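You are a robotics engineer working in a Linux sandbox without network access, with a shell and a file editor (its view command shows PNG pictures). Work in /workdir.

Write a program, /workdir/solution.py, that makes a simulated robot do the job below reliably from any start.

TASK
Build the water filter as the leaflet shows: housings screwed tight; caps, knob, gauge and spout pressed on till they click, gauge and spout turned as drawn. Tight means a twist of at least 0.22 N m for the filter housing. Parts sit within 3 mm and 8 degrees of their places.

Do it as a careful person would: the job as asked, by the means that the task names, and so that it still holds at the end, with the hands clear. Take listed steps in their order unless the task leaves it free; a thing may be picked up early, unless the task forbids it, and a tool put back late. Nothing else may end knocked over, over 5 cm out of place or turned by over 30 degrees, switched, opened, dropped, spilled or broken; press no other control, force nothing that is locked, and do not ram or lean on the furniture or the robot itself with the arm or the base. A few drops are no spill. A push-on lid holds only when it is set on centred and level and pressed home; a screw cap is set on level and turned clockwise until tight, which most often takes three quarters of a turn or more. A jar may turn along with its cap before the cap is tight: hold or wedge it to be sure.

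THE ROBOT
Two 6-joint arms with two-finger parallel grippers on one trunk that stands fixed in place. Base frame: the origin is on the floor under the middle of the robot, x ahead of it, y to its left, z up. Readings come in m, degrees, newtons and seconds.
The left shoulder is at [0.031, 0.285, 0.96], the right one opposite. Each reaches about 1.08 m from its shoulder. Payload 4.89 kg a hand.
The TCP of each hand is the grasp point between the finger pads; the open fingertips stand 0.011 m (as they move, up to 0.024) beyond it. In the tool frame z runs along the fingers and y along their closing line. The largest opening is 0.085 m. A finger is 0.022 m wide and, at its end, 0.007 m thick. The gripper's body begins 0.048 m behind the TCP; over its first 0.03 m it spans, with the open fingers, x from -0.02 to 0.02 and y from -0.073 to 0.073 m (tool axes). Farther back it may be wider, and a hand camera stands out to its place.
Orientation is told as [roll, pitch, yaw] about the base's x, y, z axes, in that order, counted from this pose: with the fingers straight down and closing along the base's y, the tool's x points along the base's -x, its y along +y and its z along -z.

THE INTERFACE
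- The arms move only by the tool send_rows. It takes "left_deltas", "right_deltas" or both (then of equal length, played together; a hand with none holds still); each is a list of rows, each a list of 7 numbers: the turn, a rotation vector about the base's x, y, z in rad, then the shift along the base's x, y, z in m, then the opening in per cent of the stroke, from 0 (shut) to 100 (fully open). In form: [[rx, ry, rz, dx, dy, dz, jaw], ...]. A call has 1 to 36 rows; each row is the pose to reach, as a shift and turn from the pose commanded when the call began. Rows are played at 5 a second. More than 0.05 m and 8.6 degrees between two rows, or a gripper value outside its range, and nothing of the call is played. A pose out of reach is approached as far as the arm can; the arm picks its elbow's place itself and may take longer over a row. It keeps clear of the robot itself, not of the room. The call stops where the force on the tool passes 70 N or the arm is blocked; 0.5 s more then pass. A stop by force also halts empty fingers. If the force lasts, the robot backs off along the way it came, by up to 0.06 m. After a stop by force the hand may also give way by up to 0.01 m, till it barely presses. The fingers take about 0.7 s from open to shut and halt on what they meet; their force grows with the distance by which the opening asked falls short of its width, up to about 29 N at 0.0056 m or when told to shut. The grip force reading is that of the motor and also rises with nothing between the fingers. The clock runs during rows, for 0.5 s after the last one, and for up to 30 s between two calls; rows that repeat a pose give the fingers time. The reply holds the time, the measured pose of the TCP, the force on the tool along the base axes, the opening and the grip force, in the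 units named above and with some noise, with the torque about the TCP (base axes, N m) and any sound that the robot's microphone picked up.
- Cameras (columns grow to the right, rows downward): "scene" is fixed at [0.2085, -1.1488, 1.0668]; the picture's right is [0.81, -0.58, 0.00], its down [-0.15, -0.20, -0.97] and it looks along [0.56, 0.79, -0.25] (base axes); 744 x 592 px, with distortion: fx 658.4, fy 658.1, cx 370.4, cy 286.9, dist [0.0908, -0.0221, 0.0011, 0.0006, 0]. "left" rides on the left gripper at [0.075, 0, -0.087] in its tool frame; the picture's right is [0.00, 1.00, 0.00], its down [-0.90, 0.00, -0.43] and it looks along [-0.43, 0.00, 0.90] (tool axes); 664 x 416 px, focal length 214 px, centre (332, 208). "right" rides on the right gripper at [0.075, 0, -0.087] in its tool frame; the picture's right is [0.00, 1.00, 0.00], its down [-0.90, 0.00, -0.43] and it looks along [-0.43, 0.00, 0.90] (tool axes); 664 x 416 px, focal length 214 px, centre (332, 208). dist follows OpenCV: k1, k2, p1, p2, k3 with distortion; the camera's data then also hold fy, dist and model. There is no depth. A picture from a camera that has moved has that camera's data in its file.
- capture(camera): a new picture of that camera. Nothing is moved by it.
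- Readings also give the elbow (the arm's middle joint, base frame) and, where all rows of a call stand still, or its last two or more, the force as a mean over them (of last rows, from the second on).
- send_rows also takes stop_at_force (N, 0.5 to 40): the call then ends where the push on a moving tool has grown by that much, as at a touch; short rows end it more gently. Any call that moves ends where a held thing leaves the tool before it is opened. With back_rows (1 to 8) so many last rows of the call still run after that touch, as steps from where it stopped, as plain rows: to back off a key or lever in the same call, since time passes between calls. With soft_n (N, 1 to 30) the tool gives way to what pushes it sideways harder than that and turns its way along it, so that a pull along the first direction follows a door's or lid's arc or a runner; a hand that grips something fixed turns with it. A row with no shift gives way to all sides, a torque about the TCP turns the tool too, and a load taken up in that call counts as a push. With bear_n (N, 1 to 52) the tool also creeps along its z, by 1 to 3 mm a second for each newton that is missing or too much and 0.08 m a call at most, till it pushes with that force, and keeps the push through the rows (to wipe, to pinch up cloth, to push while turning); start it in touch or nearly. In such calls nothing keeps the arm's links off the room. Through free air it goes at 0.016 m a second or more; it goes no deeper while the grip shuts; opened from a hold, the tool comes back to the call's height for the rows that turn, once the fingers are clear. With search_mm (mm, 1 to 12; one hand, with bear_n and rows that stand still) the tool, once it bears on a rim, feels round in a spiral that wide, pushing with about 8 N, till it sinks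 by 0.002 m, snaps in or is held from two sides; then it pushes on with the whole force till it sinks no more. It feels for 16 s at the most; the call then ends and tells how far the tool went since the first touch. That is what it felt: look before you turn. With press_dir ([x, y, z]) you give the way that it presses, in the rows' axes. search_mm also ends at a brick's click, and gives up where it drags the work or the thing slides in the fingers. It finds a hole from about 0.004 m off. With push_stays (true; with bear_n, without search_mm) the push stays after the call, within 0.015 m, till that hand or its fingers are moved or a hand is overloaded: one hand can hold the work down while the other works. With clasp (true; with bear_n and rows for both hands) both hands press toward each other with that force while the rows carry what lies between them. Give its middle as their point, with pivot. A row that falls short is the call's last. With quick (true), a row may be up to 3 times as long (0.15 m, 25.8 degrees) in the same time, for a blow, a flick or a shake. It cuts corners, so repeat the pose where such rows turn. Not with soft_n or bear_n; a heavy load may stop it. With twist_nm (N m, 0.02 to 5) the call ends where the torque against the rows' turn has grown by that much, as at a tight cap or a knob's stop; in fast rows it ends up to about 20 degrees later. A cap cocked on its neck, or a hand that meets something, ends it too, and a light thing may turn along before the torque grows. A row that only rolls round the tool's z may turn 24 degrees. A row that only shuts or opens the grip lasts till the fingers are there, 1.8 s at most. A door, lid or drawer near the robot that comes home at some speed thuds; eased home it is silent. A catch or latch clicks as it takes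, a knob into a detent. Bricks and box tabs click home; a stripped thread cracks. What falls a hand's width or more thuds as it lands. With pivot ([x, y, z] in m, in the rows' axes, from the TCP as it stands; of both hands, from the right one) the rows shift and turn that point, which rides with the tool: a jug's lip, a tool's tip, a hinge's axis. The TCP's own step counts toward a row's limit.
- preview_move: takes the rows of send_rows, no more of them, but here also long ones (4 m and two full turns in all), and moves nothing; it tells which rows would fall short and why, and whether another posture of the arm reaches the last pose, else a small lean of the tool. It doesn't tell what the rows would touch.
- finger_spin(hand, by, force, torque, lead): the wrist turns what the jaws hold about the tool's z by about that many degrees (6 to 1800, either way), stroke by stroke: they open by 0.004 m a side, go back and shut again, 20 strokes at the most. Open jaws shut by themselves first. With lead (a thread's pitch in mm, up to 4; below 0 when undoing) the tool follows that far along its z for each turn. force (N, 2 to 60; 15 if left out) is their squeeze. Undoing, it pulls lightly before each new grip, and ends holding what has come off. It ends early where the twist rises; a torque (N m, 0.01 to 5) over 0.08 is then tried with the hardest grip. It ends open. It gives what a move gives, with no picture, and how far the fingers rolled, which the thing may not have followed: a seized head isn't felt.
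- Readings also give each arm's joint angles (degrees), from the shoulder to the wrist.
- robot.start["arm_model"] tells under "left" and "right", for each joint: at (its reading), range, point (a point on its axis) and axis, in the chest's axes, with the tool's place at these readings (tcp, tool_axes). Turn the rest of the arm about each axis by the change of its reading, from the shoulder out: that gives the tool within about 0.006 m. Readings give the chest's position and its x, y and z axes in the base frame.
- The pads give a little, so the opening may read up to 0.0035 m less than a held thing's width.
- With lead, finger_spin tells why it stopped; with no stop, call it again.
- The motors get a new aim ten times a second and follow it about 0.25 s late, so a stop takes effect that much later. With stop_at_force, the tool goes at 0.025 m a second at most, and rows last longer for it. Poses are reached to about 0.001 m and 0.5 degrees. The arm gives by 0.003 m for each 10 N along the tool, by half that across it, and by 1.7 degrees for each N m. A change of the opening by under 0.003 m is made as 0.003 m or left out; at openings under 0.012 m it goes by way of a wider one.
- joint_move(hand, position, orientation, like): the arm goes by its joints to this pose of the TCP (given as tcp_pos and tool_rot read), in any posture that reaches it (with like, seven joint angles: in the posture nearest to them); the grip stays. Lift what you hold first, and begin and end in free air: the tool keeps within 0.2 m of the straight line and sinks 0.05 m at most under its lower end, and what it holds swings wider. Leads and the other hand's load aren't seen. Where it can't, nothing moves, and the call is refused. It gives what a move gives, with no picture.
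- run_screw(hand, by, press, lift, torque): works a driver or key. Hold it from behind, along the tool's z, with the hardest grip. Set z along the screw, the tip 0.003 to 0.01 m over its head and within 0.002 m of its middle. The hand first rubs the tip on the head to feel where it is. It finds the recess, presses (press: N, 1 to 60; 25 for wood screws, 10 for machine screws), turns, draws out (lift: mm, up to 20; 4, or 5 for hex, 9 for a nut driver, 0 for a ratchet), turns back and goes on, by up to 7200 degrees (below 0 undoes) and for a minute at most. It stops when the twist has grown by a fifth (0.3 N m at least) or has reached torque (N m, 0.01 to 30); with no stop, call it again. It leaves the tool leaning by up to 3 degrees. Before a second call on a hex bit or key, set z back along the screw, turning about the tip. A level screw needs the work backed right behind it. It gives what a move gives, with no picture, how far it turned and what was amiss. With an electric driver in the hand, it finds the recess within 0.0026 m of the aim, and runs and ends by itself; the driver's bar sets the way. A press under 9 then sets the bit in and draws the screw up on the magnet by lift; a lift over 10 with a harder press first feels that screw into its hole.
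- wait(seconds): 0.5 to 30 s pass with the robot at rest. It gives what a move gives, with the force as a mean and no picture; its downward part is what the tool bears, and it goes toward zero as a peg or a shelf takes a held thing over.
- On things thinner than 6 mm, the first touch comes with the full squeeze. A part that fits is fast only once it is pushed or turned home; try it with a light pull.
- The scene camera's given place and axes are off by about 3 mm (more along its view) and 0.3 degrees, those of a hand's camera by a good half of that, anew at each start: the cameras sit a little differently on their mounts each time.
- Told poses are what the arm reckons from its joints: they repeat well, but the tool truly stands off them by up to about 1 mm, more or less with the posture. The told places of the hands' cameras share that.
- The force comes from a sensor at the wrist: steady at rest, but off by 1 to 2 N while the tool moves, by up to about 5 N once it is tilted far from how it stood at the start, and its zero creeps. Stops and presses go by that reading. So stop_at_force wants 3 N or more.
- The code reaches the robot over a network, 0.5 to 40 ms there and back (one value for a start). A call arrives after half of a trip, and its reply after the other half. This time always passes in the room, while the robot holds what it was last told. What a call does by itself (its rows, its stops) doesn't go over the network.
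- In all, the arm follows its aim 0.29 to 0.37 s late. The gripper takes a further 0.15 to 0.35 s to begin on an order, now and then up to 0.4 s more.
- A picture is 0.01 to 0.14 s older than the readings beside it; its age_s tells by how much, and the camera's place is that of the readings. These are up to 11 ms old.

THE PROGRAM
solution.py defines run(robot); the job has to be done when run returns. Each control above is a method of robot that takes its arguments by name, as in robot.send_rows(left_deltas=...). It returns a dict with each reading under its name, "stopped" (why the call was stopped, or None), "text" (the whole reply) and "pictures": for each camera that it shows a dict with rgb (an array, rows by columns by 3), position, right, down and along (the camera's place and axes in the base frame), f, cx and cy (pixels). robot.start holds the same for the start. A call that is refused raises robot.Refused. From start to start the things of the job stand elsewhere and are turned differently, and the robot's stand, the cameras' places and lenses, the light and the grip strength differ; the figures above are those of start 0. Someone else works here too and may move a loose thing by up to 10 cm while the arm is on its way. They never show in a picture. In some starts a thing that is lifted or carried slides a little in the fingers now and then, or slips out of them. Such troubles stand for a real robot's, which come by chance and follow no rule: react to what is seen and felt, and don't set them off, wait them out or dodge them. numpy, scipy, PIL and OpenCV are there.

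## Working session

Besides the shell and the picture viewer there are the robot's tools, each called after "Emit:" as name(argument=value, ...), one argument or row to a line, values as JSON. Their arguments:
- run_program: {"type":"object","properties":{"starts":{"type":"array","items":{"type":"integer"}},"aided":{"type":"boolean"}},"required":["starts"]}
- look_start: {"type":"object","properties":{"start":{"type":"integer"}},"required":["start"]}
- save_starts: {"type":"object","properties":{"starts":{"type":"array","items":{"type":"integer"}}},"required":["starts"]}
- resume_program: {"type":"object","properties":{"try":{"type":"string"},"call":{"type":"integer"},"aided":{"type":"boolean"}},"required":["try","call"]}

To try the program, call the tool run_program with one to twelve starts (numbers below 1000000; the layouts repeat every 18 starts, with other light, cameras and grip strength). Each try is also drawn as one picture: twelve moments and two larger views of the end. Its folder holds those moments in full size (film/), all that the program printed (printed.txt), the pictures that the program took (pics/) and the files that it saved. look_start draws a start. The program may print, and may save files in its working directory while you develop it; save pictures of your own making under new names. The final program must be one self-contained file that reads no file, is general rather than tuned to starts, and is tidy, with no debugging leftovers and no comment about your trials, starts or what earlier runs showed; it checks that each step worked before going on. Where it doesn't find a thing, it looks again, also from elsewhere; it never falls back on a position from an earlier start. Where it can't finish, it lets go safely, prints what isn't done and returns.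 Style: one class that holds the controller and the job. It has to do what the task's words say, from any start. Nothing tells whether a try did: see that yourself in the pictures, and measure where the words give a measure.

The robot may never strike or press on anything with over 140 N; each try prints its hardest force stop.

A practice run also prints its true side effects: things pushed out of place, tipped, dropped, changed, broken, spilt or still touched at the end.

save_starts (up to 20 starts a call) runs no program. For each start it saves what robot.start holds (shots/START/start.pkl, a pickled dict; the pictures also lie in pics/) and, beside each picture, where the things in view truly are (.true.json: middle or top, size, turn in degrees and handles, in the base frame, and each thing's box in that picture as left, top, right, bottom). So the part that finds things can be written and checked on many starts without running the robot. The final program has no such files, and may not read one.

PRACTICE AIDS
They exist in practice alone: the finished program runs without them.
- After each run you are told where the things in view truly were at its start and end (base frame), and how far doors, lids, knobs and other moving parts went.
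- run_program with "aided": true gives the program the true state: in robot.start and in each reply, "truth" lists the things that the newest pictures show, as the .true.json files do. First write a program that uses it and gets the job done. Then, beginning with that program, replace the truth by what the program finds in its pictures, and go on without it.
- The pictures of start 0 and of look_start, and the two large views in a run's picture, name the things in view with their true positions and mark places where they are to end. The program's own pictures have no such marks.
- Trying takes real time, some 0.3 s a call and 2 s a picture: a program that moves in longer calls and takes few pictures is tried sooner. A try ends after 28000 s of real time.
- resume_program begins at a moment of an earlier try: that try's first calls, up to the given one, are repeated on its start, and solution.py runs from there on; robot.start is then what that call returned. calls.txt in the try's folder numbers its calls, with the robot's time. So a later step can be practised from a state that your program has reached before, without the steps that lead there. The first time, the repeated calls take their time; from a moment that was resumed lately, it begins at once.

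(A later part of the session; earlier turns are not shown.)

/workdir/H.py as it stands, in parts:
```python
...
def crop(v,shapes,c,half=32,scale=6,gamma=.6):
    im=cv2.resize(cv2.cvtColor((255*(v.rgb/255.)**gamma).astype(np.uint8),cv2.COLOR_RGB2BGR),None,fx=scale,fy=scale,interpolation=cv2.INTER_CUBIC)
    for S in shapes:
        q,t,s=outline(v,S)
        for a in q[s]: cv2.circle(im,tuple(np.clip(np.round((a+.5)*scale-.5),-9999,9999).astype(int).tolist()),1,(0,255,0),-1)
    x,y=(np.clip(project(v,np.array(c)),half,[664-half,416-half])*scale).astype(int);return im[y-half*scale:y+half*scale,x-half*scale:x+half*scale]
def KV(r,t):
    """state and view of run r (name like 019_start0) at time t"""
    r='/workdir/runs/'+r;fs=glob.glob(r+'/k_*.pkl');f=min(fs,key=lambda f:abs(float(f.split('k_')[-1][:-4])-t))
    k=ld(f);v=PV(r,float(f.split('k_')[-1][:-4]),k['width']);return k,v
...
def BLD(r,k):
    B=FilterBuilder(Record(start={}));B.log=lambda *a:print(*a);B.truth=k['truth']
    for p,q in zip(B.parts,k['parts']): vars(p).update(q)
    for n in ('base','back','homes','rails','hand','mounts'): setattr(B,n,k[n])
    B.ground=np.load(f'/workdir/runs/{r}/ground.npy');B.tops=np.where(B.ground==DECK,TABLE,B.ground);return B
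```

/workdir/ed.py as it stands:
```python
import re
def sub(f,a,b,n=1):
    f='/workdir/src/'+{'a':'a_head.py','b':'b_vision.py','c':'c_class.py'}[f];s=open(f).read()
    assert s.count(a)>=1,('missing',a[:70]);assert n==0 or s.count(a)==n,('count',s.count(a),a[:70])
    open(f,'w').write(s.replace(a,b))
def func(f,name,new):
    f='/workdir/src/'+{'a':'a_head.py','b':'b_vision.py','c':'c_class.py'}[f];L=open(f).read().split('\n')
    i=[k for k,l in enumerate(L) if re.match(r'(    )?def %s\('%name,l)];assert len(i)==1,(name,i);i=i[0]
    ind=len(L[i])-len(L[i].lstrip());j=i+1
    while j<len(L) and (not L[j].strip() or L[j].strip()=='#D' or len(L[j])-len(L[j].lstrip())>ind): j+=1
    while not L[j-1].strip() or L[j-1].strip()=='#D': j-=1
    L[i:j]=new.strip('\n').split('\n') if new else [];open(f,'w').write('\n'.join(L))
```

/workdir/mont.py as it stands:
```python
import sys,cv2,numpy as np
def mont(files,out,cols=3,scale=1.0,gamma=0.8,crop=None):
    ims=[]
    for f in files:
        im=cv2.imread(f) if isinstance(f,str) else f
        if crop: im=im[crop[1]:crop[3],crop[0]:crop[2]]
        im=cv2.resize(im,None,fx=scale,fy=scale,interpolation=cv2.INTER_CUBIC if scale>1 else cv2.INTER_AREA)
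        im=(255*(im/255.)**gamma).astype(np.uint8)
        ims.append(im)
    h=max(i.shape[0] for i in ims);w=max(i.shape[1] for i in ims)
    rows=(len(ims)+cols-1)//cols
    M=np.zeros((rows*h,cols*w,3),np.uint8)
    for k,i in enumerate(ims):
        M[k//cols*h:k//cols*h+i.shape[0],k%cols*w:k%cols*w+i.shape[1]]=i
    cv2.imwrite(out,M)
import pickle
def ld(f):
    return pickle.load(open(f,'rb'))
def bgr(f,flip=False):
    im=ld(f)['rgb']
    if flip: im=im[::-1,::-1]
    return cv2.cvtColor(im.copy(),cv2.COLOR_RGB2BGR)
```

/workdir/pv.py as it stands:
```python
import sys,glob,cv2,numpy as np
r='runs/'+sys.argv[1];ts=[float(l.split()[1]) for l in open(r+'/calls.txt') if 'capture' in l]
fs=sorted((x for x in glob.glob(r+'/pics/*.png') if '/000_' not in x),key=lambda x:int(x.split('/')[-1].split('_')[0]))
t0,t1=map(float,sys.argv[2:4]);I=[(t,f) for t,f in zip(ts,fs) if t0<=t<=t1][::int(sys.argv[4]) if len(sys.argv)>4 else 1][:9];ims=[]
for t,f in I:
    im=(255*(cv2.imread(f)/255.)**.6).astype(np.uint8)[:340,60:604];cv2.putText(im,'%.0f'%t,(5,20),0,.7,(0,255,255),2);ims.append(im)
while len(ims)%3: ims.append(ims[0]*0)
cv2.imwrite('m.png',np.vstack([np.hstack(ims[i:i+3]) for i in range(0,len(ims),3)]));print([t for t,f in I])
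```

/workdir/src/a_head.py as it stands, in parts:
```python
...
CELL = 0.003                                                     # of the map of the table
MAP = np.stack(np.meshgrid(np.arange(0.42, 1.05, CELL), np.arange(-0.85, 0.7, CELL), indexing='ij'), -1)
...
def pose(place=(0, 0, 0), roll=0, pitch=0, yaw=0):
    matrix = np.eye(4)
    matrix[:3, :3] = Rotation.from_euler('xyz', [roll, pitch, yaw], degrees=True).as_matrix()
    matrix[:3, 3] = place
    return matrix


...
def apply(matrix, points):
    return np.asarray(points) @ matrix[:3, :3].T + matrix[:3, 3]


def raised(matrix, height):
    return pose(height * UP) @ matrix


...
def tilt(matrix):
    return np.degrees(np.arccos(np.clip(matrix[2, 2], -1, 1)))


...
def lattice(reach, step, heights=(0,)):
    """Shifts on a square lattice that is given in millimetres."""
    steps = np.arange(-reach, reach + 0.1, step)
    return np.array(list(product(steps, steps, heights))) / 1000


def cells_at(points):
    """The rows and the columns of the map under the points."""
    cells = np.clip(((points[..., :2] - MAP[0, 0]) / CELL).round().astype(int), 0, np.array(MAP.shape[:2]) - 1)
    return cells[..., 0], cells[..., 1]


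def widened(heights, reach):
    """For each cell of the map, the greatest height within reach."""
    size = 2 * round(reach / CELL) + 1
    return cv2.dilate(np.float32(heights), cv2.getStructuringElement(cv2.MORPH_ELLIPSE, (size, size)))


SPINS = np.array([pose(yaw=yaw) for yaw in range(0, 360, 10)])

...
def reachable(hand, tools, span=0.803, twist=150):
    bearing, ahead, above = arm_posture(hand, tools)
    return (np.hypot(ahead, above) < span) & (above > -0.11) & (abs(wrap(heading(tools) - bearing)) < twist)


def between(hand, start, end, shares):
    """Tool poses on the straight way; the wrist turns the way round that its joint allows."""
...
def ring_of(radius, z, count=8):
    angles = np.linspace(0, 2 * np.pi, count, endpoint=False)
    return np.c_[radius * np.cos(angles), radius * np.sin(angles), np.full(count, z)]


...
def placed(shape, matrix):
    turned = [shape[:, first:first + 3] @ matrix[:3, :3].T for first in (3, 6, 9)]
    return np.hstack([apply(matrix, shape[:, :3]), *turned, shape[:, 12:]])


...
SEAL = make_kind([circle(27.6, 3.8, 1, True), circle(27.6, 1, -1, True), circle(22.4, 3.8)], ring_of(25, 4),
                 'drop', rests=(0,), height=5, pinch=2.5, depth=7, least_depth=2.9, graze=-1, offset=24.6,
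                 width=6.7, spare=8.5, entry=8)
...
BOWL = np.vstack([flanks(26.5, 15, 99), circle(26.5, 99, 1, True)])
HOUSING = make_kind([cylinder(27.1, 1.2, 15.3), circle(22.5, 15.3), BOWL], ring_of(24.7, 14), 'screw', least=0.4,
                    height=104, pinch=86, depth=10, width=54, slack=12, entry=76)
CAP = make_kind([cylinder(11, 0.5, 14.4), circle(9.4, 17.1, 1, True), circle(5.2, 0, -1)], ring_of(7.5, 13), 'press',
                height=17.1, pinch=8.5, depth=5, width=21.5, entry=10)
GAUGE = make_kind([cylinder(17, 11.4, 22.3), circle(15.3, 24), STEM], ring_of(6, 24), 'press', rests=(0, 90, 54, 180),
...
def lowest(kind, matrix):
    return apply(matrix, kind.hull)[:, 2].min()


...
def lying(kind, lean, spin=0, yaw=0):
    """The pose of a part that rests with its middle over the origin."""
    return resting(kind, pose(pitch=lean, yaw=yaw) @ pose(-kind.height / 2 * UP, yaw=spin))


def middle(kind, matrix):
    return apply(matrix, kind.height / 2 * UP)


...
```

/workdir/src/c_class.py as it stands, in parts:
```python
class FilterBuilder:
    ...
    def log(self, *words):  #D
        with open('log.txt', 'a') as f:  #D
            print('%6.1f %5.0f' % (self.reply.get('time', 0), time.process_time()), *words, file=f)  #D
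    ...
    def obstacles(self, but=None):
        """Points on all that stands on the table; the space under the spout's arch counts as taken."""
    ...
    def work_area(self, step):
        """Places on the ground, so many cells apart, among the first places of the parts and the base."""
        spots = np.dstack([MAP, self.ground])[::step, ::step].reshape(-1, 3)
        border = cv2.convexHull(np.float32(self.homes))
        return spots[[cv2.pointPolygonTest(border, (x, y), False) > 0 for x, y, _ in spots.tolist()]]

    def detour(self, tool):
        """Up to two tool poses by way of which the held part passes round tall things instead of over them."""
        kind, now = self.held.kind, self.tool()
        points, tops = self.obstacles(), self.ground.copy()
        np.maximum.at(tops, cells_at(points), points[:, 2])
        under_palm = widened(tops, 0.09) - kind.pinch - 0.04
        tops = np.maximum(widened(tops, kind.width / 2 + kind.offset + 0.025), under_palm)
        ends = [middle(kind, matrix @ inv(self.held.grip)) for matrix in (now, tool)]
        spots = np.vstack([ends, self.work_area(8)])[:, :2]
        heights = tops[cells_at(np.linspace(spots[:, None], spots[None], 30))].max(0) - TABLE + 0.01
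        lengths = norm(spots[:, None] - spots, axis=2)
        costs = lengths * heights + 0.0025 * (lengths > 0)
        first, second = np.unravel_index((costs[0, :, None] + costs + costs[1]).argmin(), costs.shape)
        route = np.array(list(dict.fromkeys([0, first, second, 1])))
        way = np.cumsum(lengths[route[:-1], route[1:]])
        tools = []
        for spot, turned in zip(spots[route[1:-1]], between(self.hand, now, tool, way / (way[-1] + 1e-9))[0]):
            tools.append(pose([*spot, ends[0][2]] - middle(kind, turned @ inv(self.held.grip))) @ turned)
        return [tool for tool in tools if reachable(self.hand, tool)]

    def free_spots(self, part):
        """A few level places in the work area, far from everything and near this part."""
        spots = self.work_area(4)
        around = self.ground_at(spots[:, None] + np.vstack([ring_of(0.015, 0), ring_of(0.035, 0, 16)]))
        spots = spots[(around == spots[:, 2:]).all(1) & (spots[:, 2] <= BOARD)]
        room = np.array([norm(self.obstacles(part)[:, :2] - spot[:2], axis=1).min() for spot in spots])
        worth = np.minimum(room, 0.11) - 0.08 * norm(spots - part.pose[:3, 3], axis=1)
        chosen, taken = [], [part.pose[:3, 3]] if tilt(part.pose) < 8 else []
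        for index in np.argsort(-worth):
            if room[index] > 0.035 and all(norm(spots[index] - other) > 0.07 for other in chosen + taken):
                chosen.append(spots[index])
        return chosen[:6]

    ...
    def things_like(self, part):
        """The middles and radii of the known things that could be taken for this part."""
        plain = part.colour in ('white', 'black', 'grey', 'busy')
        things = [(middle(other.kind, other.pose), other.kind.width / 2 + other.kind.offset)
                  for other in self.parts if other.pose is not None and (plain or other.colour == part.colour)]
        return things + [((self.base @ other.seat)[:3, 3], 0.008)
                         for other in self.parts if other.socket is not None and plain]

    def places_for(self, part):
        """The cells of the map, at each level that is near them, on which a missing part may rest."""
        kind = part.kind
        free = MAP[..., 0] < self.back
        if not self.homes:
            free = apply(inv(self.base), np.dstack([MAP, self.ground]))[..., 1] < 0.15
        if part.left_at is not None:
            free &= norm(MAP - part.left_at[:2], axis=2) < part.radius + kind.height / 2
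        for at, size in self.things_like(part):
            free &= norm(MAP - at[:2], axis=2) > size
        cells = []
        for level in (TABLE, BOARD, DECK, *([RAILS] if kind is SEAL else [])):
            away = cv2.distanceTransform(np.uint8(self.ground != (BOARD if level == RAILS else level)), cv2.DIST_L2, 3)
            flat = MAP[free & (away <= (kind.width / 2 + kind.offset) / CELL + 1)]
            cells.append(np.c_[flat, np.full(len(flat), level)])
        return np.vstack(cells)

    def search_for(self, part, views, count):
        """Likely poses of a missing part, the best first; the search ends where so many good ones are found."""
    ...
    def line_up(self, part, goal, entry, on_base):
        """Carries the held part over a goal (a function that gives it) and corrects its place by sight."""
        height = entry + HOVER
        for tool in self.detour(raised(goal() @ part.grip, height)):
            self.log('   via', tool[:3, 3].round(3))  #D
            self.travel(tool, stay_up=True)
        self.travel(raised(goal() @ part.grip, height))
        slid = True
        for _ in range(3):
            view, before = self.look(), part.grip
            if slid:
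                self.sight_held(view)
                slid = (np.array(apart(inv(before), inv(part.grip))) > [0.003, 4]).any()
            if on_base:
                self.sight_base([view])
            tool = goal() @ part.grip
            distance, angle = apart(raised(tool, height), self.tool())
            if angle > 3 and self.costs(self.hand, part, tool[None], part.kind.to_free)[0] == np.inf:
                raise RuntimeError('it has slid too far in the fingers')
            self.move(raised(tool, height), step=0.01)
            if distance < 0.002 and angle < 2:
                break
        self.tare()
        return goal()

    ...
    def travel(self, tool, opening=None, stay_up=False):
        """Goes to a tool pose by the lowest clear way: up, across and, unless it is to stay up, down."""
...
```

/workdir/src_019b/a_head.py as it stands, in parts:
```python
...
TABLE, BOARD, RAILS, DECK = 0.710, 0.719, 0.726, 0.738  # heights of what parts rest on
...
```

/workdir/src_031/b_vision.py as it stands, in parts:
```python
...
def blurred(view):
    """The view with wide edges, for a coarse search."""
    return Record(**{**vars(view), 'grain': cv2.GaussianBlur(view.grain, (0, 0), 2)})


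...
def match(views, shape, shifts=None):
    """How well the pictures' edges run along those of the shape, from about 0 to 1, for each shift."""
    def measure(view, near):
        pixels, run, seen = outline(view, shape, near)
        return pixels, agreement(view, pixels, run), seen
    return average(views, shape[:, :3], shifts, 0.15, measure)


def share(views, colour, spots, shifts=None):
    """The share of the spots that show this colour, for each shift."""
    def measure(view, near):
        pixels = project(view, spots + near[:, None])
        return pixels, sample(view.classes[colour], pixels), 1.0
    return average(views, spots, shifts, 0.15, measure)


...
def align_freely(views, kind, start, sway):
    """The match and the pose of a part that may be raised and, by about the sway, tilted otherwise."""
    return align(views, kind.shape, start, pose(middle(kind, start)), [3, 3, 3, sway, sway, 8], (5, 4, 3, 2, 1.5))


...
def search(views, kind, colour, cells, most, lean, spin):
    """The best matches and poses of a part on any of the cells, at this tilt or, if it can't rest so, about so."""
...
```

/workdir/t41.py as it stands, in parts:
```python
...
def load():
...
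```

```bash
cd /workdir && grep -B4 -A6 "INJECTED DROP housing 3" runs/032_start7/log.txt | cut -c1-190; echo; grep -B4 -A6 "INJECTED DROP mineral" runs/032_start0/log.txt | cut -c1-190; echo;  grep -B4 -A5 "INJECTED DROP gauge" runs/032_start9/log.txt | cut -c1-190; echo; grep -B4 -A5 "INJECTED DROP sediment" runs/032_start17/log.txt | cut -c1-190; echo; grep -B4 -A22 "INJECTED DROP white" runs/032_start9/log.txt | cut -c1-190; echo; grep -B4 -A26 "INJECTED DROP housing 1" runs/032_start15/log.txt | cut -c1-190
```

```text
 857.9   100    width 0.054 [ 0.8 -0.1  0.3]
 859.4   100    via [0.66  0.302 0.84 ]
 862.1   100    leg [0.784 0.494 0.744] [0.66  0.302 0.744]
 862.1   100    via [0.684 0.038 0.84 ]
 865.3   100 INJECTED DROP housing 3 [0.678 0.107 0.865] thud
 865.3   100 SETBACK it slipped out of the fingers
 865.3   100 == housing 3
 875.2   100       base edges 640 0.54
 875.2   100    base [-0.4 -0. ] 0.54 [729.8  55.8 736. ] tilt 0.0 yaw -92.4 err [-1.2  0.8  0. ] yaw -92 tilt 0
 889.0   128    search housing 3 []
 957.9   267    search housing 3 []

 198.0    31    sight2 0.78 [694.4 333.3 764. ] tilt 0.0 yaw -0.0 err [0.4 1.3 0. ] yaw -179 tilt 0
 205.2    31    width 0.0329 [0.4 0.6 0.6]
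 206.7    31    via [ 0.636 -0.034  0.817]
 210.4    31    leg [0.694 0.334 0.744] [ 0.636 -0.034  0.744]
 213.1    31 INJECTED DROP mineral cartridge [ 0.714 -0.075  0.853] thud
 213.1    31 SETBACK it slipped out of the fingers
 213.1    31 == mineral cartridge
 214.6    31    * thud None
 222.1    31       base edges 451 0.62
 222.1    31    base [-0.3 -0.3] 0.62 [767.1 -90.4 736. ] tilt 0.0 yaw -93.1 err [0.1 0.6 0. ] yaw -93 tilt 0
 236.0    33    search mineral cartridge []

 968.1   561    sight2 0.67 [ 695.  -222.8  731. ] tilt 0.0 yaw -7.0 
 972.9   561    width 0.0339 [-0.4 -0.6  0.3]
 974.4   561    via [ 0.66  -0.202  0.782]
 975.9   561    leg [ 0.695 -0.223  0.744] [ 0.66  -0.202  0.744]
 979.3   561 INJECTED DROP gauge [ 0.657 -0.089  0.806] None
 979.3   561 SETBACK it slipped out of the fingers
 979.3   561 == gauge
 987.5   561       base edges 559 0.67
 987.5   561    base [-0.2 -0.2] 0.67 [696.9   4.8 736. ] tilt 0.0 yaw -88.0 err [-0.1  0.8  0. ] yaw -88 tilt 0
1003.2   576    search gauge [(0.49, 160, [663.0, -110.0, 754.0])]

 304.5    29    width 0.0329 [ 0.4 -0.4  1.7]
 306.0    29    via [0.588 0.302 0.818]
 307.7    29    leg [0.648 0.356 0.744] [0.588 0.302 0.744]
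 307.7    29    via [0.588 0.206 0.818]
 309.0    29 INJECTED DROP sediment cartridge [0.588 0.221 0.817] None
 309.0    29 SETBACK it slipped out of the fingers
 309.0    29 == sediment cartridge
 310.9    29    * thud None
 318.6    29       base edges 777 0.70
 318.6    29    base [ 0.3 -0.3] 0.70 [700.8 -11.5 736. ] tilt 0.0 yaw -91.2 err [-0.2  0.5  0. ] yaw -91 tilt 0

  82.2    20    sight2 0.63 [ 693.1 -332.5  727.6] tilt 0.0 yaw -0.0 err [0.1 1.5 0.5] yaw -1 tilt 0
  87.8    20    width 0.0216 [-0.5 -0.4  0.5]
  89.3    20    via [ 0.66  -0.322  0.772]
  90.8    20    leg [ 0.693 -0.333  0.744] [ 0.66  -0.322  0.744]
  94.7    21 INJECTED DROP white cap [ 0.654 -0.089  0.796] None
  94.7    21 SETBACK it slipped out of the fingers
  94.7    21 == white cap
 103.8    21       base edges 501 0.67
 103.8    21    base [ 0.5 -0.1] 0.67 [696.7   4.5 736. ] tilt 0.0 yaw -87.9 err [-0.3  0.5  0. ] yaw -88 tilt 0
 119.5    23    search white cap [(0.68, 0, [663.0, -215.0, 728.0])]
 139.2    25    identified [(0.54, 180), (0.54, 0), (0.5, 177), (0.48, 176), (0.46, 3), (0.45, 3), (0.34, 18), (0.34, 19)]
 139.2    25       ways [(np.float64(0.67), np.float64(0.46), np.float64(0.89), 180), (np.float64(0.49), np.float64(0.24), np.float64(0.0), 0)]
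 139.2    25    sight3 0.67 [ 662.4 -214.1  727.6] tilt 180.0 yaw -0.0 err [0.4 0.9 0.6] yaw 38 tilt 180
 139.2    67    rearrange 90 [ 0.564 -0.067  0.721] 90 11
 139.2    67    plan right cost 11.7 lean 145 yaw 20 -> -90 [ 12.6  -4.6 -10.7] gaps 2 15
 173.1    68       ways [(np.float64(0.65), np.float64(0.44), np.float64(0.91), 180), (np.float64(0.48), np.float64(0.2), np.float64(0.0), 0)]
 173.1    68    sight4 0.65 [ 662.4 -214.1  727.6] tilt 180.0 yaw -0.0 err [0.4 0.9 0.6] yaw 38 tilt 180
 178.1    68    width 0.0219 [-1.3 -0.5 -0.5]
 179.6    68    via [ 0.591 -0.156  0.776]
 184.6    68    leg [ 0.662 -0.214  0.773] [ 0.593 -0.157  0.766]
 188.3    68    leg [ 0.593 -0.157  0.766] [ 0.564 -0.067  0.738]
 188.3    68       other 0.33 against 0.26 [ 0.9 -0.  -0.3]
 188.3    68       other 0.33 against 0.26 [ 0.9 -0.  -0.3]
 188.3    68    held 0.26 [564.4 -57.8 738.4] tilt 89.8 yaw -89.8 err [-0.6  0.2 -0.6] yaw 0 tilt 90
 188.3    68       in hand [ 0.2 -0.   0.2] 0.0 deg
 192.1    68    * None stopped in row 11 (right hand): the force on the tool changed by as mu
 195.3    68 == white cap

 352.6    43    sight2 0.58 [743.  112.6 771. ] tilt 0.0 yaw -0.0 
 358.7    43    width 0.0541 [-0.6 -0.2  1. ]
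 360.1    44    via [0.732 0.063 0.841]
 361.4    44    leg [0.743 0.113 0.744] [0.732 0.062 0.744]
 365.7    44 INJECTED DROP housing 1 [ 0.76  -0.016  0.937] None
 365.7    44 SETBACK it slipped out of the fingers
 365.7    44 == housing 1
 373.9    44       base edges 434 0.49
 373.9    44    base [-0.7 -0.1] 0.49 [ 734.3 -157.   736. ] tilt 0.0 yaw -88.6 err [ 0.3 -0.   0. ] yaw -89 tilt 0
 389.0    48    identified [(0.13, 162), (0.12, 178), (0.11, 154), (0.1, 162), (0.09, 156), (0.08, 143), (0.02, 1), (0.0, 89)]
 389.0    49    sight3 0.17 [769.7 -27.9 791.7] tilt 162.4 yaw 114.6 
 410.9    73    search housing 1 []
 475.4   195    search housing 1 []
 546.1   349    search housing 1 [(0.28, 175, [408.0, -323.0, 763.0]), (0.21, 136, [426.0, -510.0, 763.0])]
 546.1   349    found housing 1 0.00 [ 408.3 -322.8  763.2] tilt 174.8 yaw 140.0 
 595.8   354    identified [(0.01, 92), (-0.04, 90), (-0.04, 171), (-0.05, 179), (-0.05, 124), (-0.06, 54), (-0.06, 90), (-0.07, 171)]
 595.8   354    sight3 0.12 [ 397.2 -334.3  753.1] tilt 90.0 yaw -177.2 
 622.2   359    identified [(0.1, 128), (0.1, 136), (0.1, 90), (0.1, 136), (0.09, 130), (0.09, 91), (0.08, 92), (-0.03, 118)]
 622.2   359    sight3 0.28 [ 421.3 -508.   770.1] tilt 127.5 yaw 88.1 
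 672.7   508    search housing 1 [(0.27, 175, [408.0, 324.0, 763.0])]
 672.7   508    found housing 1 0.00 [407.9 323.7 763.2] tilt 175.1 yaw -140.0 
 719.0   512    identified [(0.02, 90), (-0.01, 180), (-0.04, 170), (-0.05, 91), (-0.05, 1), (-0.05, 90), (-0.05, 173), (-0.06, 44)]
 719.0   512    sight3 0.16 [417.3 308.1 761.5] tilt 89.7 yaw -79.8 
 766.4   677    search housing 1 []
 845.5   830    search housing 1 []
 911.7   966    search housing 1 []
 911.7   966 GAVE UP housing 1 the housing 1 was not found
 911.7   966 == housing 2
 949.6   966    sight1 0.55 [747.6 198.7 771. ] tilt 0.0 yaw -0.0 err [-0.4 -0.3  0. ] yaw 177 tilt 0
 949.6   966    plan left cost 0.0 lean 0 yaw -0 -> 1 [ 0.   0.  96.6] gaps 13 23
 951.0   966    sight2 0.60 [747.6 198.7 771. ] tilt 0.0 yaw -0.0 err [-0.4 -0.3  0. ] yaw 177 tilt 0
```

View /workdir/runs/032_start9/film.png

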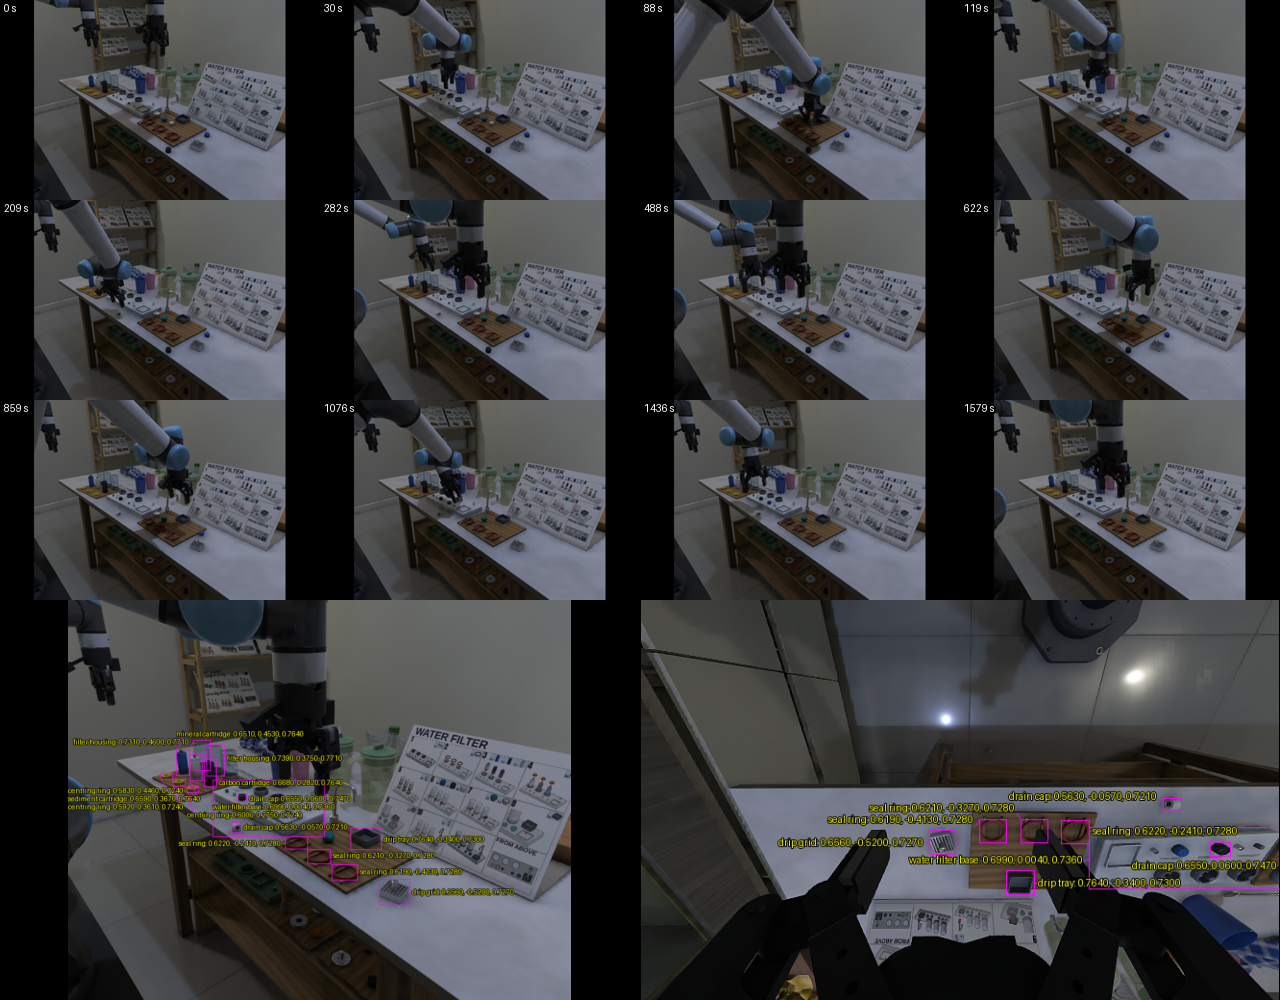

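```bash
cd /workdir && for b in 031 032; do echo "batch $b drops:"; grep -h "INJECTED" runs/${b}_*/log.txt | sed 's/.*DROP //; s/ \[.*//; s/ [123]$//' | awk '{print $NF}' | sort | uniq -c | tr '\n' ' '; echo; grep -h "GAVE UP" runs/${b}_*/log.txt | awk '{print $5,$6}' | tr '\n' ','; echo; done; awk '$1>194 && $1<420' runs/032_start9/log.txt | cut -c1-200 | head -14; python3 pv.py 032_start15 370 412 >/dev/null 2>&1; cp m.png m1.png; ls runs/032_start9/d_0[12]* | tail -8
```

```text
batch 031 drops:
      3 cap       7 cartridge       1 gauge       2 grid       8 housing       2 knob       3 ring       4 seal       2 tray 
sediment cartridge,mineral cartridge,centring ring,spout the,housing 2,housing 2,housing 2,
batch 032 drops:
      3 cap       6 cartridge       1 gauge       1 grid      14 housing       2 seal       1 tray 
mineral cartridge,housing 1,sediment cartridge,housing 3,white cap,gauge the,
 195.3    68 == white cap
 214.0    70    identified [(0.38, 90), (0.38, 90), (0.37, 90), (0.31, 90), (0.31, 90), (0.29, 85), (0.27, 90), (0.24, 0)]
 214.0    70       ways [(np.float64(0.4), np.float64(0.32), np.float64(0.64), 90), (np.float64(0.31), np.float64(0.23), np.float64(-0.65), 90)]
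 214.0    70    sight3 0.40 [564.5 -57.5 721. ] tilt 90.0 yaw 90.0 err [ 0.5  0.5 -0. ] yaw 7 tilt 88
 233.7    80    search white cap []
 288.4   142    search white cap []
 355.4   226    search white cap [(0.34, 0, [442.0, -700.0, 719.0])]
 355.4   226    found white cap 0.00 [ 442.4 -700.3  718.6] tilt 0.0 yaw -0.0 
 404.3   229    identified [(0.2, 51), (0.18, 0), (0.18, 134), (0.18, 48), (0.16, 139), (0.16, 90), (0.15, 47), (0.15, 90)]
 404.3   229       ways [(np.float64(0.29), np.float64(0.2), np.float64(-0.02), 51), (np.float64(0.22), np.float64(0.15), np.float64(-0.83), 129)]
 404.3   229    sight3 0.29 [ 437.6 -697.6  754.7] tilt 50.8 yaw -89.0 
runs/032_start9/d_0139.2_whitecap_sight3.jpg
runs/032_start9/d_0173.1_whitecap_sight4.jpg
runs/032_start9/d_0188.3_whitecap_held.jpg
runs/032_start9/d_0214.0_whitecap_sight3.jpg
```

View /workdir/m1.png

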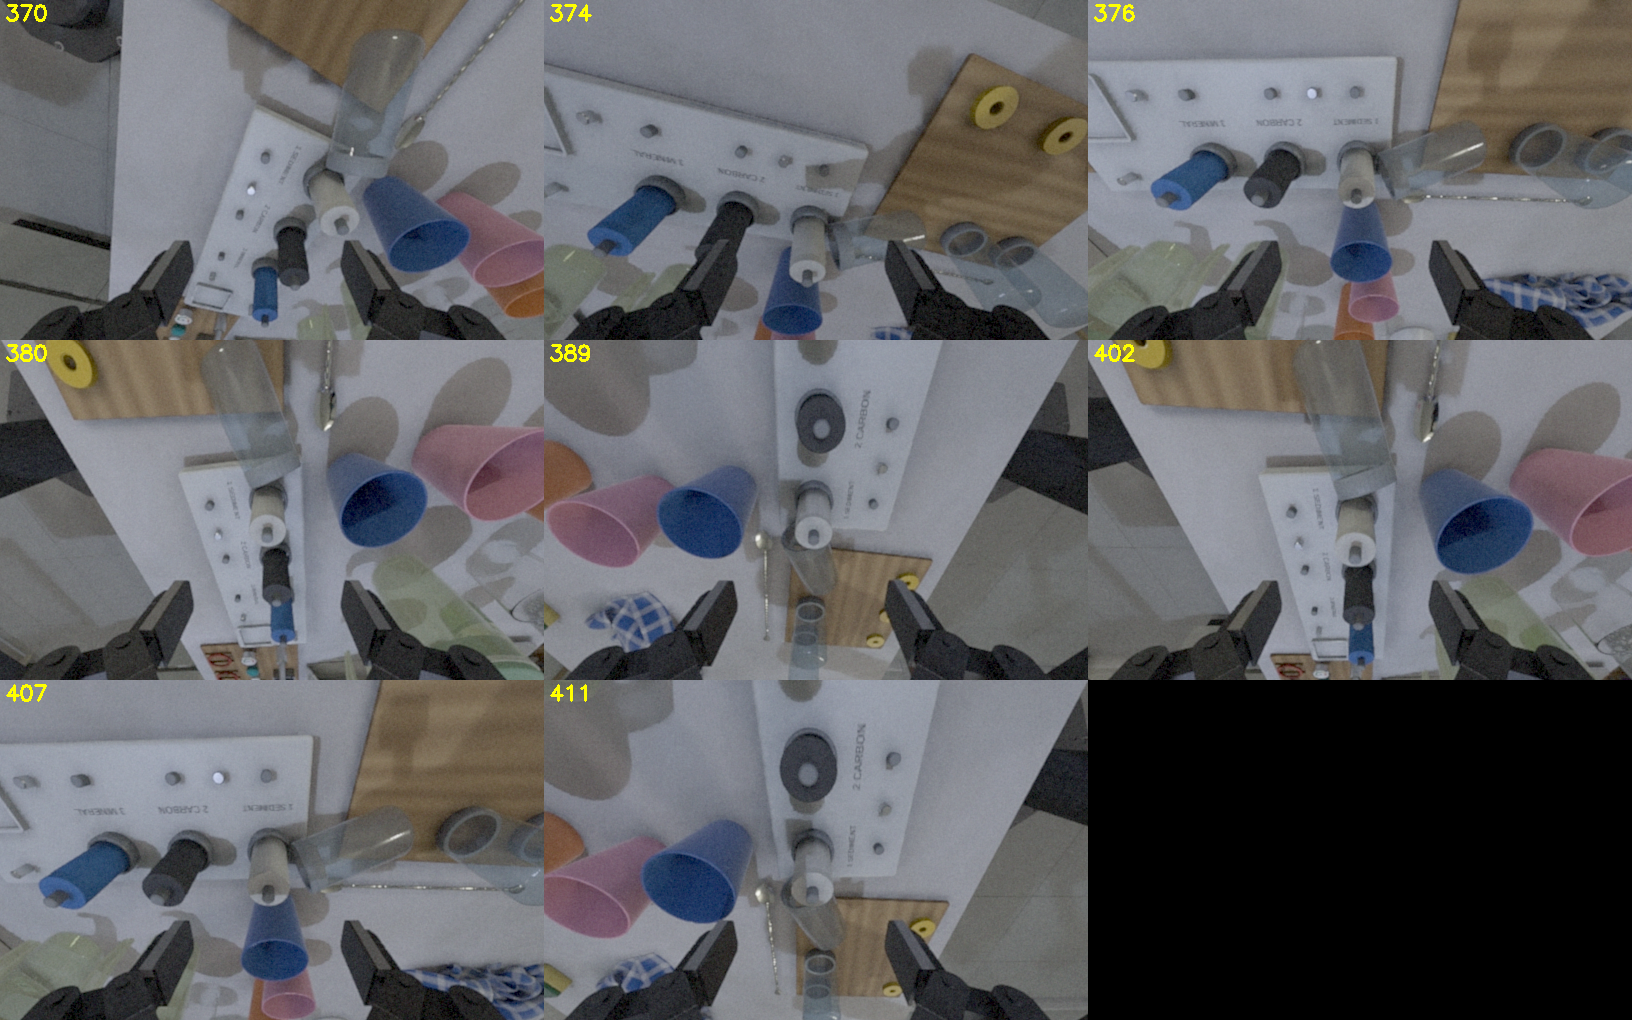

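```bash
cd /workdir && sed -n 40,80p H.py; grep -n "def search" -A42 src/b_vision.py; grep -n "def lacks_bowl" -A8 src/b_vision.py; grep -n "def share" -A22 src/b_vision.py; grep -n "def settle" -A22 src/b_vision.py
```

```text
    r='/workdir/runs/'+r;fs=glob.glob(r+'/k_*.pkl');f=min(fs,key=lambda f:abs(float(f.split('k_')[-1][:-4])-t))
    k=ld(f);v=PV(r,float(f.split('k_')[-1][:-4]),k['width']);return k,v
def times(r,part,tag):
    return [float(f.split('/d_')[-1].split('_')[0]) for f in sorted(glob.glob(f'/workdir/runs/{r}/d_*_{part}_{tag}*.jpg'))]
def BLD(r,k):
    B=FilterBuilder(Record(start={}));B.log=lambda *a:print(*a);B.truth=k['truth']
    for p,q in zip(B.parts,k['parts']): vars(p).update(q)
    for n in ('base','back','homes','rails','hand','mounts'): setattr(B,n,k[n])
    B.ground=np.load(f'/workdir/runs/{r}/ground.npy');B.tops=np.where(B.ground==DECK,TABLE,B.ground);return B
271:def search(views, kind, colour, cells, most, lean, spin):
272-    """The best matches and poses of a part on any of the cells, at this tilt or, if it can't rest so, about so."""
273-    rest, aslant = lying(kind, lean, spin), (lean, spin) not in kind.rests
274-    anchor = kind.spots[0] if kind.core is None else kind.spots[0] * UP
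275-    cells = cells + apply(rest, anchor)[2] * UP
276-    for gate in dict.fromkeys(['busy', colour]):
277-        cells = cells[share(views, gate, np.zeros((1, 3)), cells) > 0.45]
278-    if kind.core is not None and lean < 8:
279-        cells = cells[np.argsort(-match(views, placed(kind.core[::2], pose(-anchor)), cells))[:800]]
280-    period = 360 if lean % 180 else 0 if kind is GAUGE else kind.period
281-    scanned, found = [blurred(view) for view in views] if aslant else views, []
282-    for yaw in np.arange(0, period or 1, 6 if kind is SPOUT else 10):
283-        turned = pose(yaw=yaw) @ rest
284-        turned[:3, 3] -= apply(turned, anchor)
285-        shape = placed(kind.shape, turned)
286-        places = cells[share(views, colour, apply(turned, kind.spots), cells) > 0.5]
287-        for thinning, keep in ((7, 500), (3, 80)):
288-            places = places[np.argsort(-match(scanned, shape[::thinning], places))[:keep]]
289-        found += [(score, place, turned) for score, place in zip(match(scanned, shape, places), places)]
290-    best = []
291-    for _, place, turned in sorted(found, key=lambda entry: -entry[0]):
292-        start = turned.copy()
293-        start[:3, 3] += place
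294-        if len(best) < most and all(norm((start - other)[:2, 3]) > 0.02 for other in best):
295-            best.append(start)
296-    fits = [align_freely(views, kind, start, 8) for start in best]
297-    if not aslant:  # the free fit counts where it is clearly better, as for a part that leans on the edge of a board
298-        fits = [best_of([align_resting(views, kind, start), (score - 0.08, leaning)])
299-                for start, (score, leaning) in zip(best, fits)]
300-    beside = ring_of(0.007, 0, 24)  # a match on a long straight edge is just as good a little farther along
301-    return [(score, found) for score, found in fits
302-            if score > match(views, placed(kind.shape, found), beside).max() + 0.08]
303-
304-
305-def tints_at(views, points):
306-    """The mean redness, blueness and lightness at the points, over the views that show them."""
307-    pixels = [project(view, points)[None] for view in views]
308-    weights = [sample(view.free, at)[0, :, None] / norm(points[0] - view.place) ** 2 + 1e-6
309-               for view, at in zip(views, pixels)]
310-    return sum(sample(view.tints, at)[0] * weight for view, at, weight in zip(views, pixels, weights)) / sum(weights)
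311-
312-
313-def bore_seen(views, matrix):
230:def lacks_bowl(views, kind, found):
231-    """Whether a housing matches by its collar alone, as it also does on other things or the wrong way round."""
232-    return kind is HOUSING and match(views, placed(BOWL, found))[0] < 0.2
233-
234-
235-def identify(views, kind, guess, level):
236-    """The pose of a part near a guess that lies any way, on or a little over this level."""
237-    centre = middle(kind, guess)
238-    coarse, shifts = [blurred(view) for view in views], lattice(15, 3, range(0, 29, 4))
136:def share(views, colour, spots, shifts=None):
137-    """The share of the spots that show this colour, for each shift."""
138-    def measure(view, near):
139-        pixels = project(view, spots + near[:, None])
140-        return pixels, sample(view.classes[colour], pixels), 1.0
141-    return average(views, spots, shifts, 0.15, measure)
142-
143-
144-def nearest_edges(view, shape, reach):
145-    """For each sample of a shape: the strongest edge within reach (pixels), its normal and its weight."""
146-    pixels, run, seen = outline(view, shape)
147-    normal = np.c_[-run[:, 1], run[:, 0]]
148-    steps = np.arange(-reach - 1, reach + 1.01, 0.5)
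149-    lines = pixels[:, None] + steps[:, None] * normal[:, None]
150-    profile = sum(sample(view.shades, lines + side * run[:, None]) for side in (-1, 0, 1)) / 3
151-    slope = norm(profile[:, 2:] - profile[:, :-2], axis=2)
152-    before, here, after, steps = slope[:, :-2], slope[:, 1:-1], slope[:, 2:], steps[2:-2]
153-    peaks = np.where((here >= after) & (here > before), here, 0) * np.exp(-0.5 * (steps / reach) ** 2)
154-    best = np.arange(len(pixels)), peaks.argmax(1)
155-    curve = np.minimum(before[best] - 2 * here[best] + after[best], -1e-6)
156-    offsets = steps[best[1]] + 0.25 * np.clip((before[best] - after[best]) / curve, -2, 2)
157-    edges = pixels + offsets[:, None] * normal
158-    free = sample(view.free, np.stack([pixels, edges])).min(0)
264:def settle(views, kind, guess):
265-    """The match and the pose of a loose part near a guess, at the same tilt and height."""
266-    yaws = range(-9, 10, 3) if shows_yaw(kind, guess) else [0]
267-    starts = [nudged(guess, [0, 0, 0, 0, 0, yaw], pose(middle(kind, guess))) for yaw in yaws]
268-    return align_resting(views, kind, scan(views, kind.shape, starts, lattice(9, 1)))
269-
270-
271-def search(views, kind, colour, cells, most, lean, spin):
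272-    """The best matches and poses of a part on any of the cells, at this tilt or, if it can't rest so, about so."""
273-    rest, aslant = lying(kind, lean, spin), (lean, spin) not in kind.rests
274-    anchor = kind.spots[0] if kind.core is None else kind.spots[0] * UP
275-    cells = cells + apply(rest, anchor)[2] * UP
276-    for gate in dict.fromkeys(['busy', colour]):
277-        cells = cells[share(views, gate, np.zeros((1, 3)), cells) > 0.45]
278-    if kind.core is not None and lean < 8:
279-        cells = cells[np.argsort(-match(views, placed(kind.core[::2], pose(-anchor)), cells))[:800]]
280-    period = 360 if lean % 180 else 0 if kind is GAUGE else kind.period
281-    scanned, found = [blurred(view) for view in views] if aslant else views, []
282-    for yaw in np.arange(0, period or 1, 6 if kind is SPOUT else 10):
283-        turned = pose(yaw=yaw) @ rest
284-        turned[:3, 3] -= apply(turned, anchor)
285-        shape = placed(kind.shape, turned)
286-        places = cells[share(views, colour, apply(turned, kind.spots), cells) > 0.5]
```

```bash
cd /workdir && cat > t46.py <<'EOF'
from H import *
r='032_start15';K=[KV(r,t) for t in (402,407,411)];k=K[-1][0];views=[v for _,v in K];B=BLD(r,k)
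p=B.parts[9];best=[]
for lean in (90,100,108):
    for yaw in range(60,150,5):
        T=pose([.745,.05,BOARD])@lying(HOUSING,lean,0,yaw)
        sh=lattice(24,3,(0,4,8));m=match([blurred(v) for v in views],placed(HOUSING.shape[::3],T),sh);best.append((m.max(),pose(sh[m.argmax()])@T))
best.sort(key=lambda e:-e[0])
F=sorted((align_freely(views,HOUSING,T,8) for _,T in best[:8]),key=lambda e:-e[0])
s,T=F[0];print([round(f[0],2) for f in F],tilt(T),middle(HOUSING,T),lowest(HOUSING,T),'bowl',match(views,placed(BOWL,T)))
print('grey',share(views,'grey',apply(T,HOUSING.spots)),'busy',share(views,'busy',np.zeros((1,3)),apply(T,HOUSING.spots)),'g',share(views,'grey',np.zeros((1,3)),apply(T,HOUSING.spots)),apply(T,HOUSING.spots))
print('beside',match(views,placed(HOUSING.shape,T),ring_of(.007,0,24)).max(),[(a,b) for a,b in B.things_like(p) if norm((a-middle(HOUSING,T))[:2])<.08])
cv2.imwrite('m.png',np.hstack([crop(v,[placed(HOUSING.shape,T)],middle(HOUSING,T),70,4) for v in views]))
pickle.dump(T,open('T46.pkl','wb'))
EOF
time python3 t46.py
```

```text
[np.float64(0.38), np.float64(0.38), np.float64(0.38), np.float64(0.36), np.float64(0.35), np.float64(0.21), np.float64(0.21), np.float64(0.21)] 102.39596441091683 [0.75 0.06 0.75] 0.7184138040175346 bowl [0.55]
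grey [0.95] busy [0.95 0.95 0.95 0.95 0.95 0.95 0.95 0.95] g [0.95 0.95 0.95 0.95 0.95 0.95 0.95 0.95] [[0.77 0.02 0.74]
 [0.75 0.02 0.75]
 [0.74 0.02 0.76]
 [0.75 0.03 0.78]
 [0.76 0.03 0.79]
 [0.78 0.04 0.78]
 [0.79 0.04 0.76]
 [0.78 0.03 0.75]]
beside 0.17759154058410412 []
real	0m1.759s
user	0m1.546s
sys	0m0.150s
```

View /workdir/m.png

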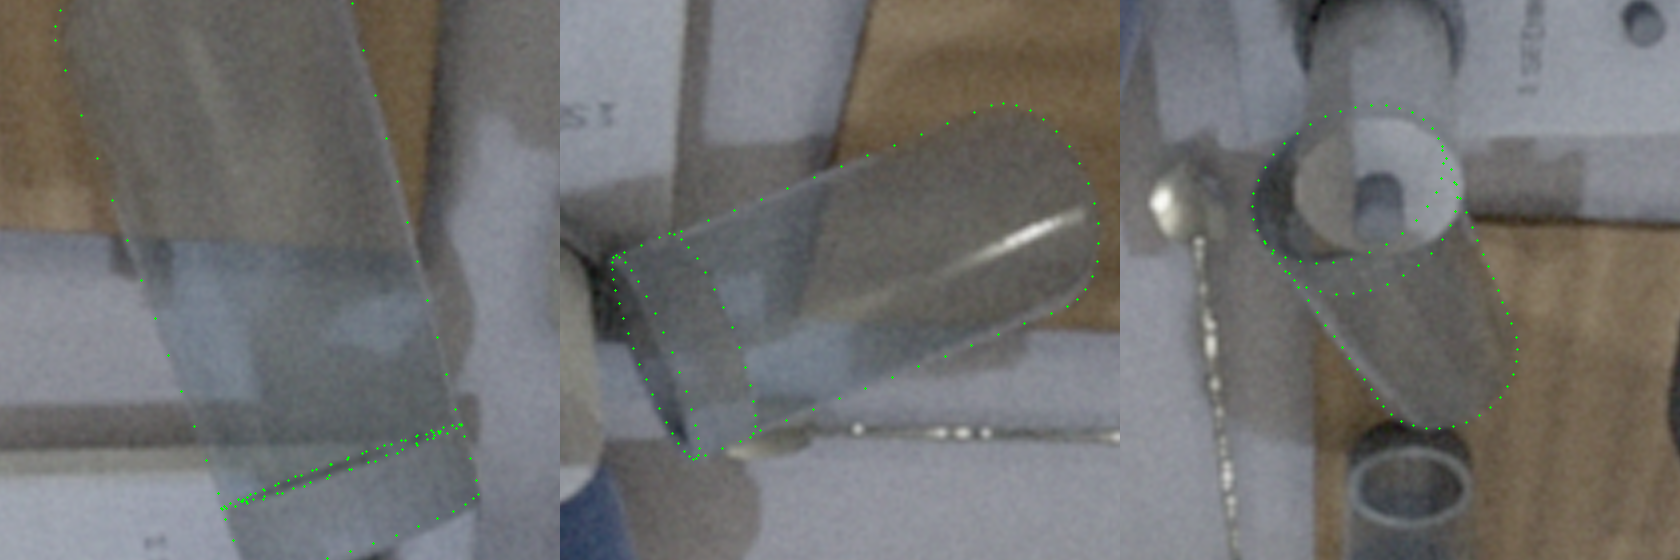

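```bash
cd /workdir && cat > e16.py <<'EOF'
from ed import *
sub('c', '''        cells = []
        for level in (TABLE, BOARD, DECK, *([RAILS] if kind is SEAL else [])):
            away = cv2.distanceTransform(np.uint8(self.ground != (BOARD if level == RAILS else level)), cv2.DIST_L2, 3)
            flat = MAP[free & (away <= (kind.width / 2 + kind.offset) / CELL + 1)]
''', '''        cells, reach = [], max(kind.width / 2 + kind.offset, 0 if part.left_at is None else kind.height / 2)
        for level in (TABLE, BOARD, DECK, *([RAILS] if kind is SEAL else [])):
            away = cv2.distanceTransform(np.uint8(self.ground != (BOARD if level == RAILS else level)), cv2.DIST_L2, 3)
            flat = MAP[free & (away <= reach / CELL + 1)]
''')
func('c', 'detour', '''    def detour(self, tool):
        """Up to two tool poses by way of which a housing passes round tall things, from which it would fall far."""
        now, grip = self.tool(), self.held.grip
        points, tops = self.obstacles(), np.float32(self.ground)
        np.maximum.at(tops, cells_at(points), points[:, 2])
        size = 2 * round((HOUSING.width / 2 + 0.025) / CELL) + 1
        tops = cv2.dilate(tops, cv2.getStructuringElement(cv2.MORPH_ELLIPSE, (size, size)))
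        ends = [middle(HOUSING, matrix @ inv(grip)) for matrix in (now, tool)]
        spots = np.vstack([ends, self.work_area(8)])[:, :2]
        heights = tops[cells_at(np.linspace(spots[:, None], spots[None], 30))].max(0) - TABLE + 0.01
        lengths = norm(spots[:, None] - spots, axis=2)
        costs = lengths * heights + 0.0025 * (lengths > 0)
        first, second = np.unravel_index((costs[0, :, None] + costs + costs[1]).argmin(), costs.shape)
        route = np.array(list(dict.fromkeys([0, first, second, 1])))
        way = np.cumsum(lengths[route[:-1], route[1:]])
        turned = between(self.hand, now, tool, way / (way[-1] + 1e-9))[0]
        tools = [pose([*spot, ends[0][2]] - middle(HOUSING, matrix @ inv(grip))) @ matrix
                 for spot, matrix in zip(spots[route[1:-1]], turned)]
        return [matrix for matrix in tools if reachable(self.hand, matrix)]
''')
sub('a', '''def widened(heights, reach):
    """For each cell of the map, the greatest height within reach."""
    size = 2 * round(reach / CELL) + 1
    return cv2.dilate(np.float32(heights), cv2.getStructuringElement(cv2.MORPH_ELLIPSE, (size, size)))


''', '')
sub('c', '''        for tool in self.detour(raised(goal() @ part.grip, height)):
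            self.log('   via', tool[:3, 3].round(3))  #D
            self.travel(tool, stay_up=True)
''', '''        if on_base and part.kind is HOUSING:
            for tool in self.detour(raised(goal() @ part.grip, height)):
                self.log('   via', tool[:3, 3].round(3))  #D
                self.travel(tool, stay_up=True)
''')
sub('c', '''        worth = np.minimum(room, 0.11) - 0.08 * norm(spots - part.pose[:3, 3], axis=1)
''', '''        worth = np.minimum(room, 0.11) - 0.08 * norm(spots - part.pose[:3, 3], axis=1)
        worth += 0.04 * (spots[:, 2] == BOARD)  # parts show best on the wood
''')
sub('a', '''                height=17.1, pinch=8.5, depth=5, width=21.5, entry=10)''', '''                least=0.44, height=17.1, pinch=8.5, depth=5, width=21.5, entry=10)''')
EOF
python3 e16.py && cat > t47.py <<'EOF'
from H import *
r='032_start15';K=[KV(r,t) for t in (402,407,411)];k=K[-1][0];views=[v for _,v in K];B=BLD(r,k)
p=B.parts[9];p.pose=None;T=pickle.load(open('T46.pkl','rb'));t0=time.time()
c=B.places_for(p);a=apply(T,HOUSING.spots[0]);print(len(c),c[norm(c[:,:2]-a[:2],axis=1)<.0022])
print([ (round(tilt(f)),middle(HOUSING,f)) for f in B.search_for(p,views,1)],time.time()-t0)
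for lean in (90,95,105,115):
    t0=time.time();print(lean,[(round(s,2),round(tilt(f)),middle(HOUSING,f)) for s,f in search(views,HOUSING,'grey',c,6,lean,0)],time.time()-t0)
EOF
python3 t47.py
```

```text
20744 [[0.77 0.02 0.71]
 [0.77 0.02 0.71]
 [0.77 0.02 0.72]
 [0.77 0.02 0.72]
 [0.77 0.02 0.74]
 [0.77 0.02 0.74]]
   search housing 1 [(0.21, 136, [570.0, -92.0, 790.0])]
[(136, array([ 0.57, -0.09,  0.79]))] 25.085257530212402
90 [] 2.3177528381347656
95 [(np.float64(0.26), 97, array([0.75, 0.06, 0.75]))] 2.2275257110595703
105 [(np.float64(0.39), 104, array([0.75, 0.06, 0.76]))] 2.3186113834381104
115 [] 2.347903251647949
```

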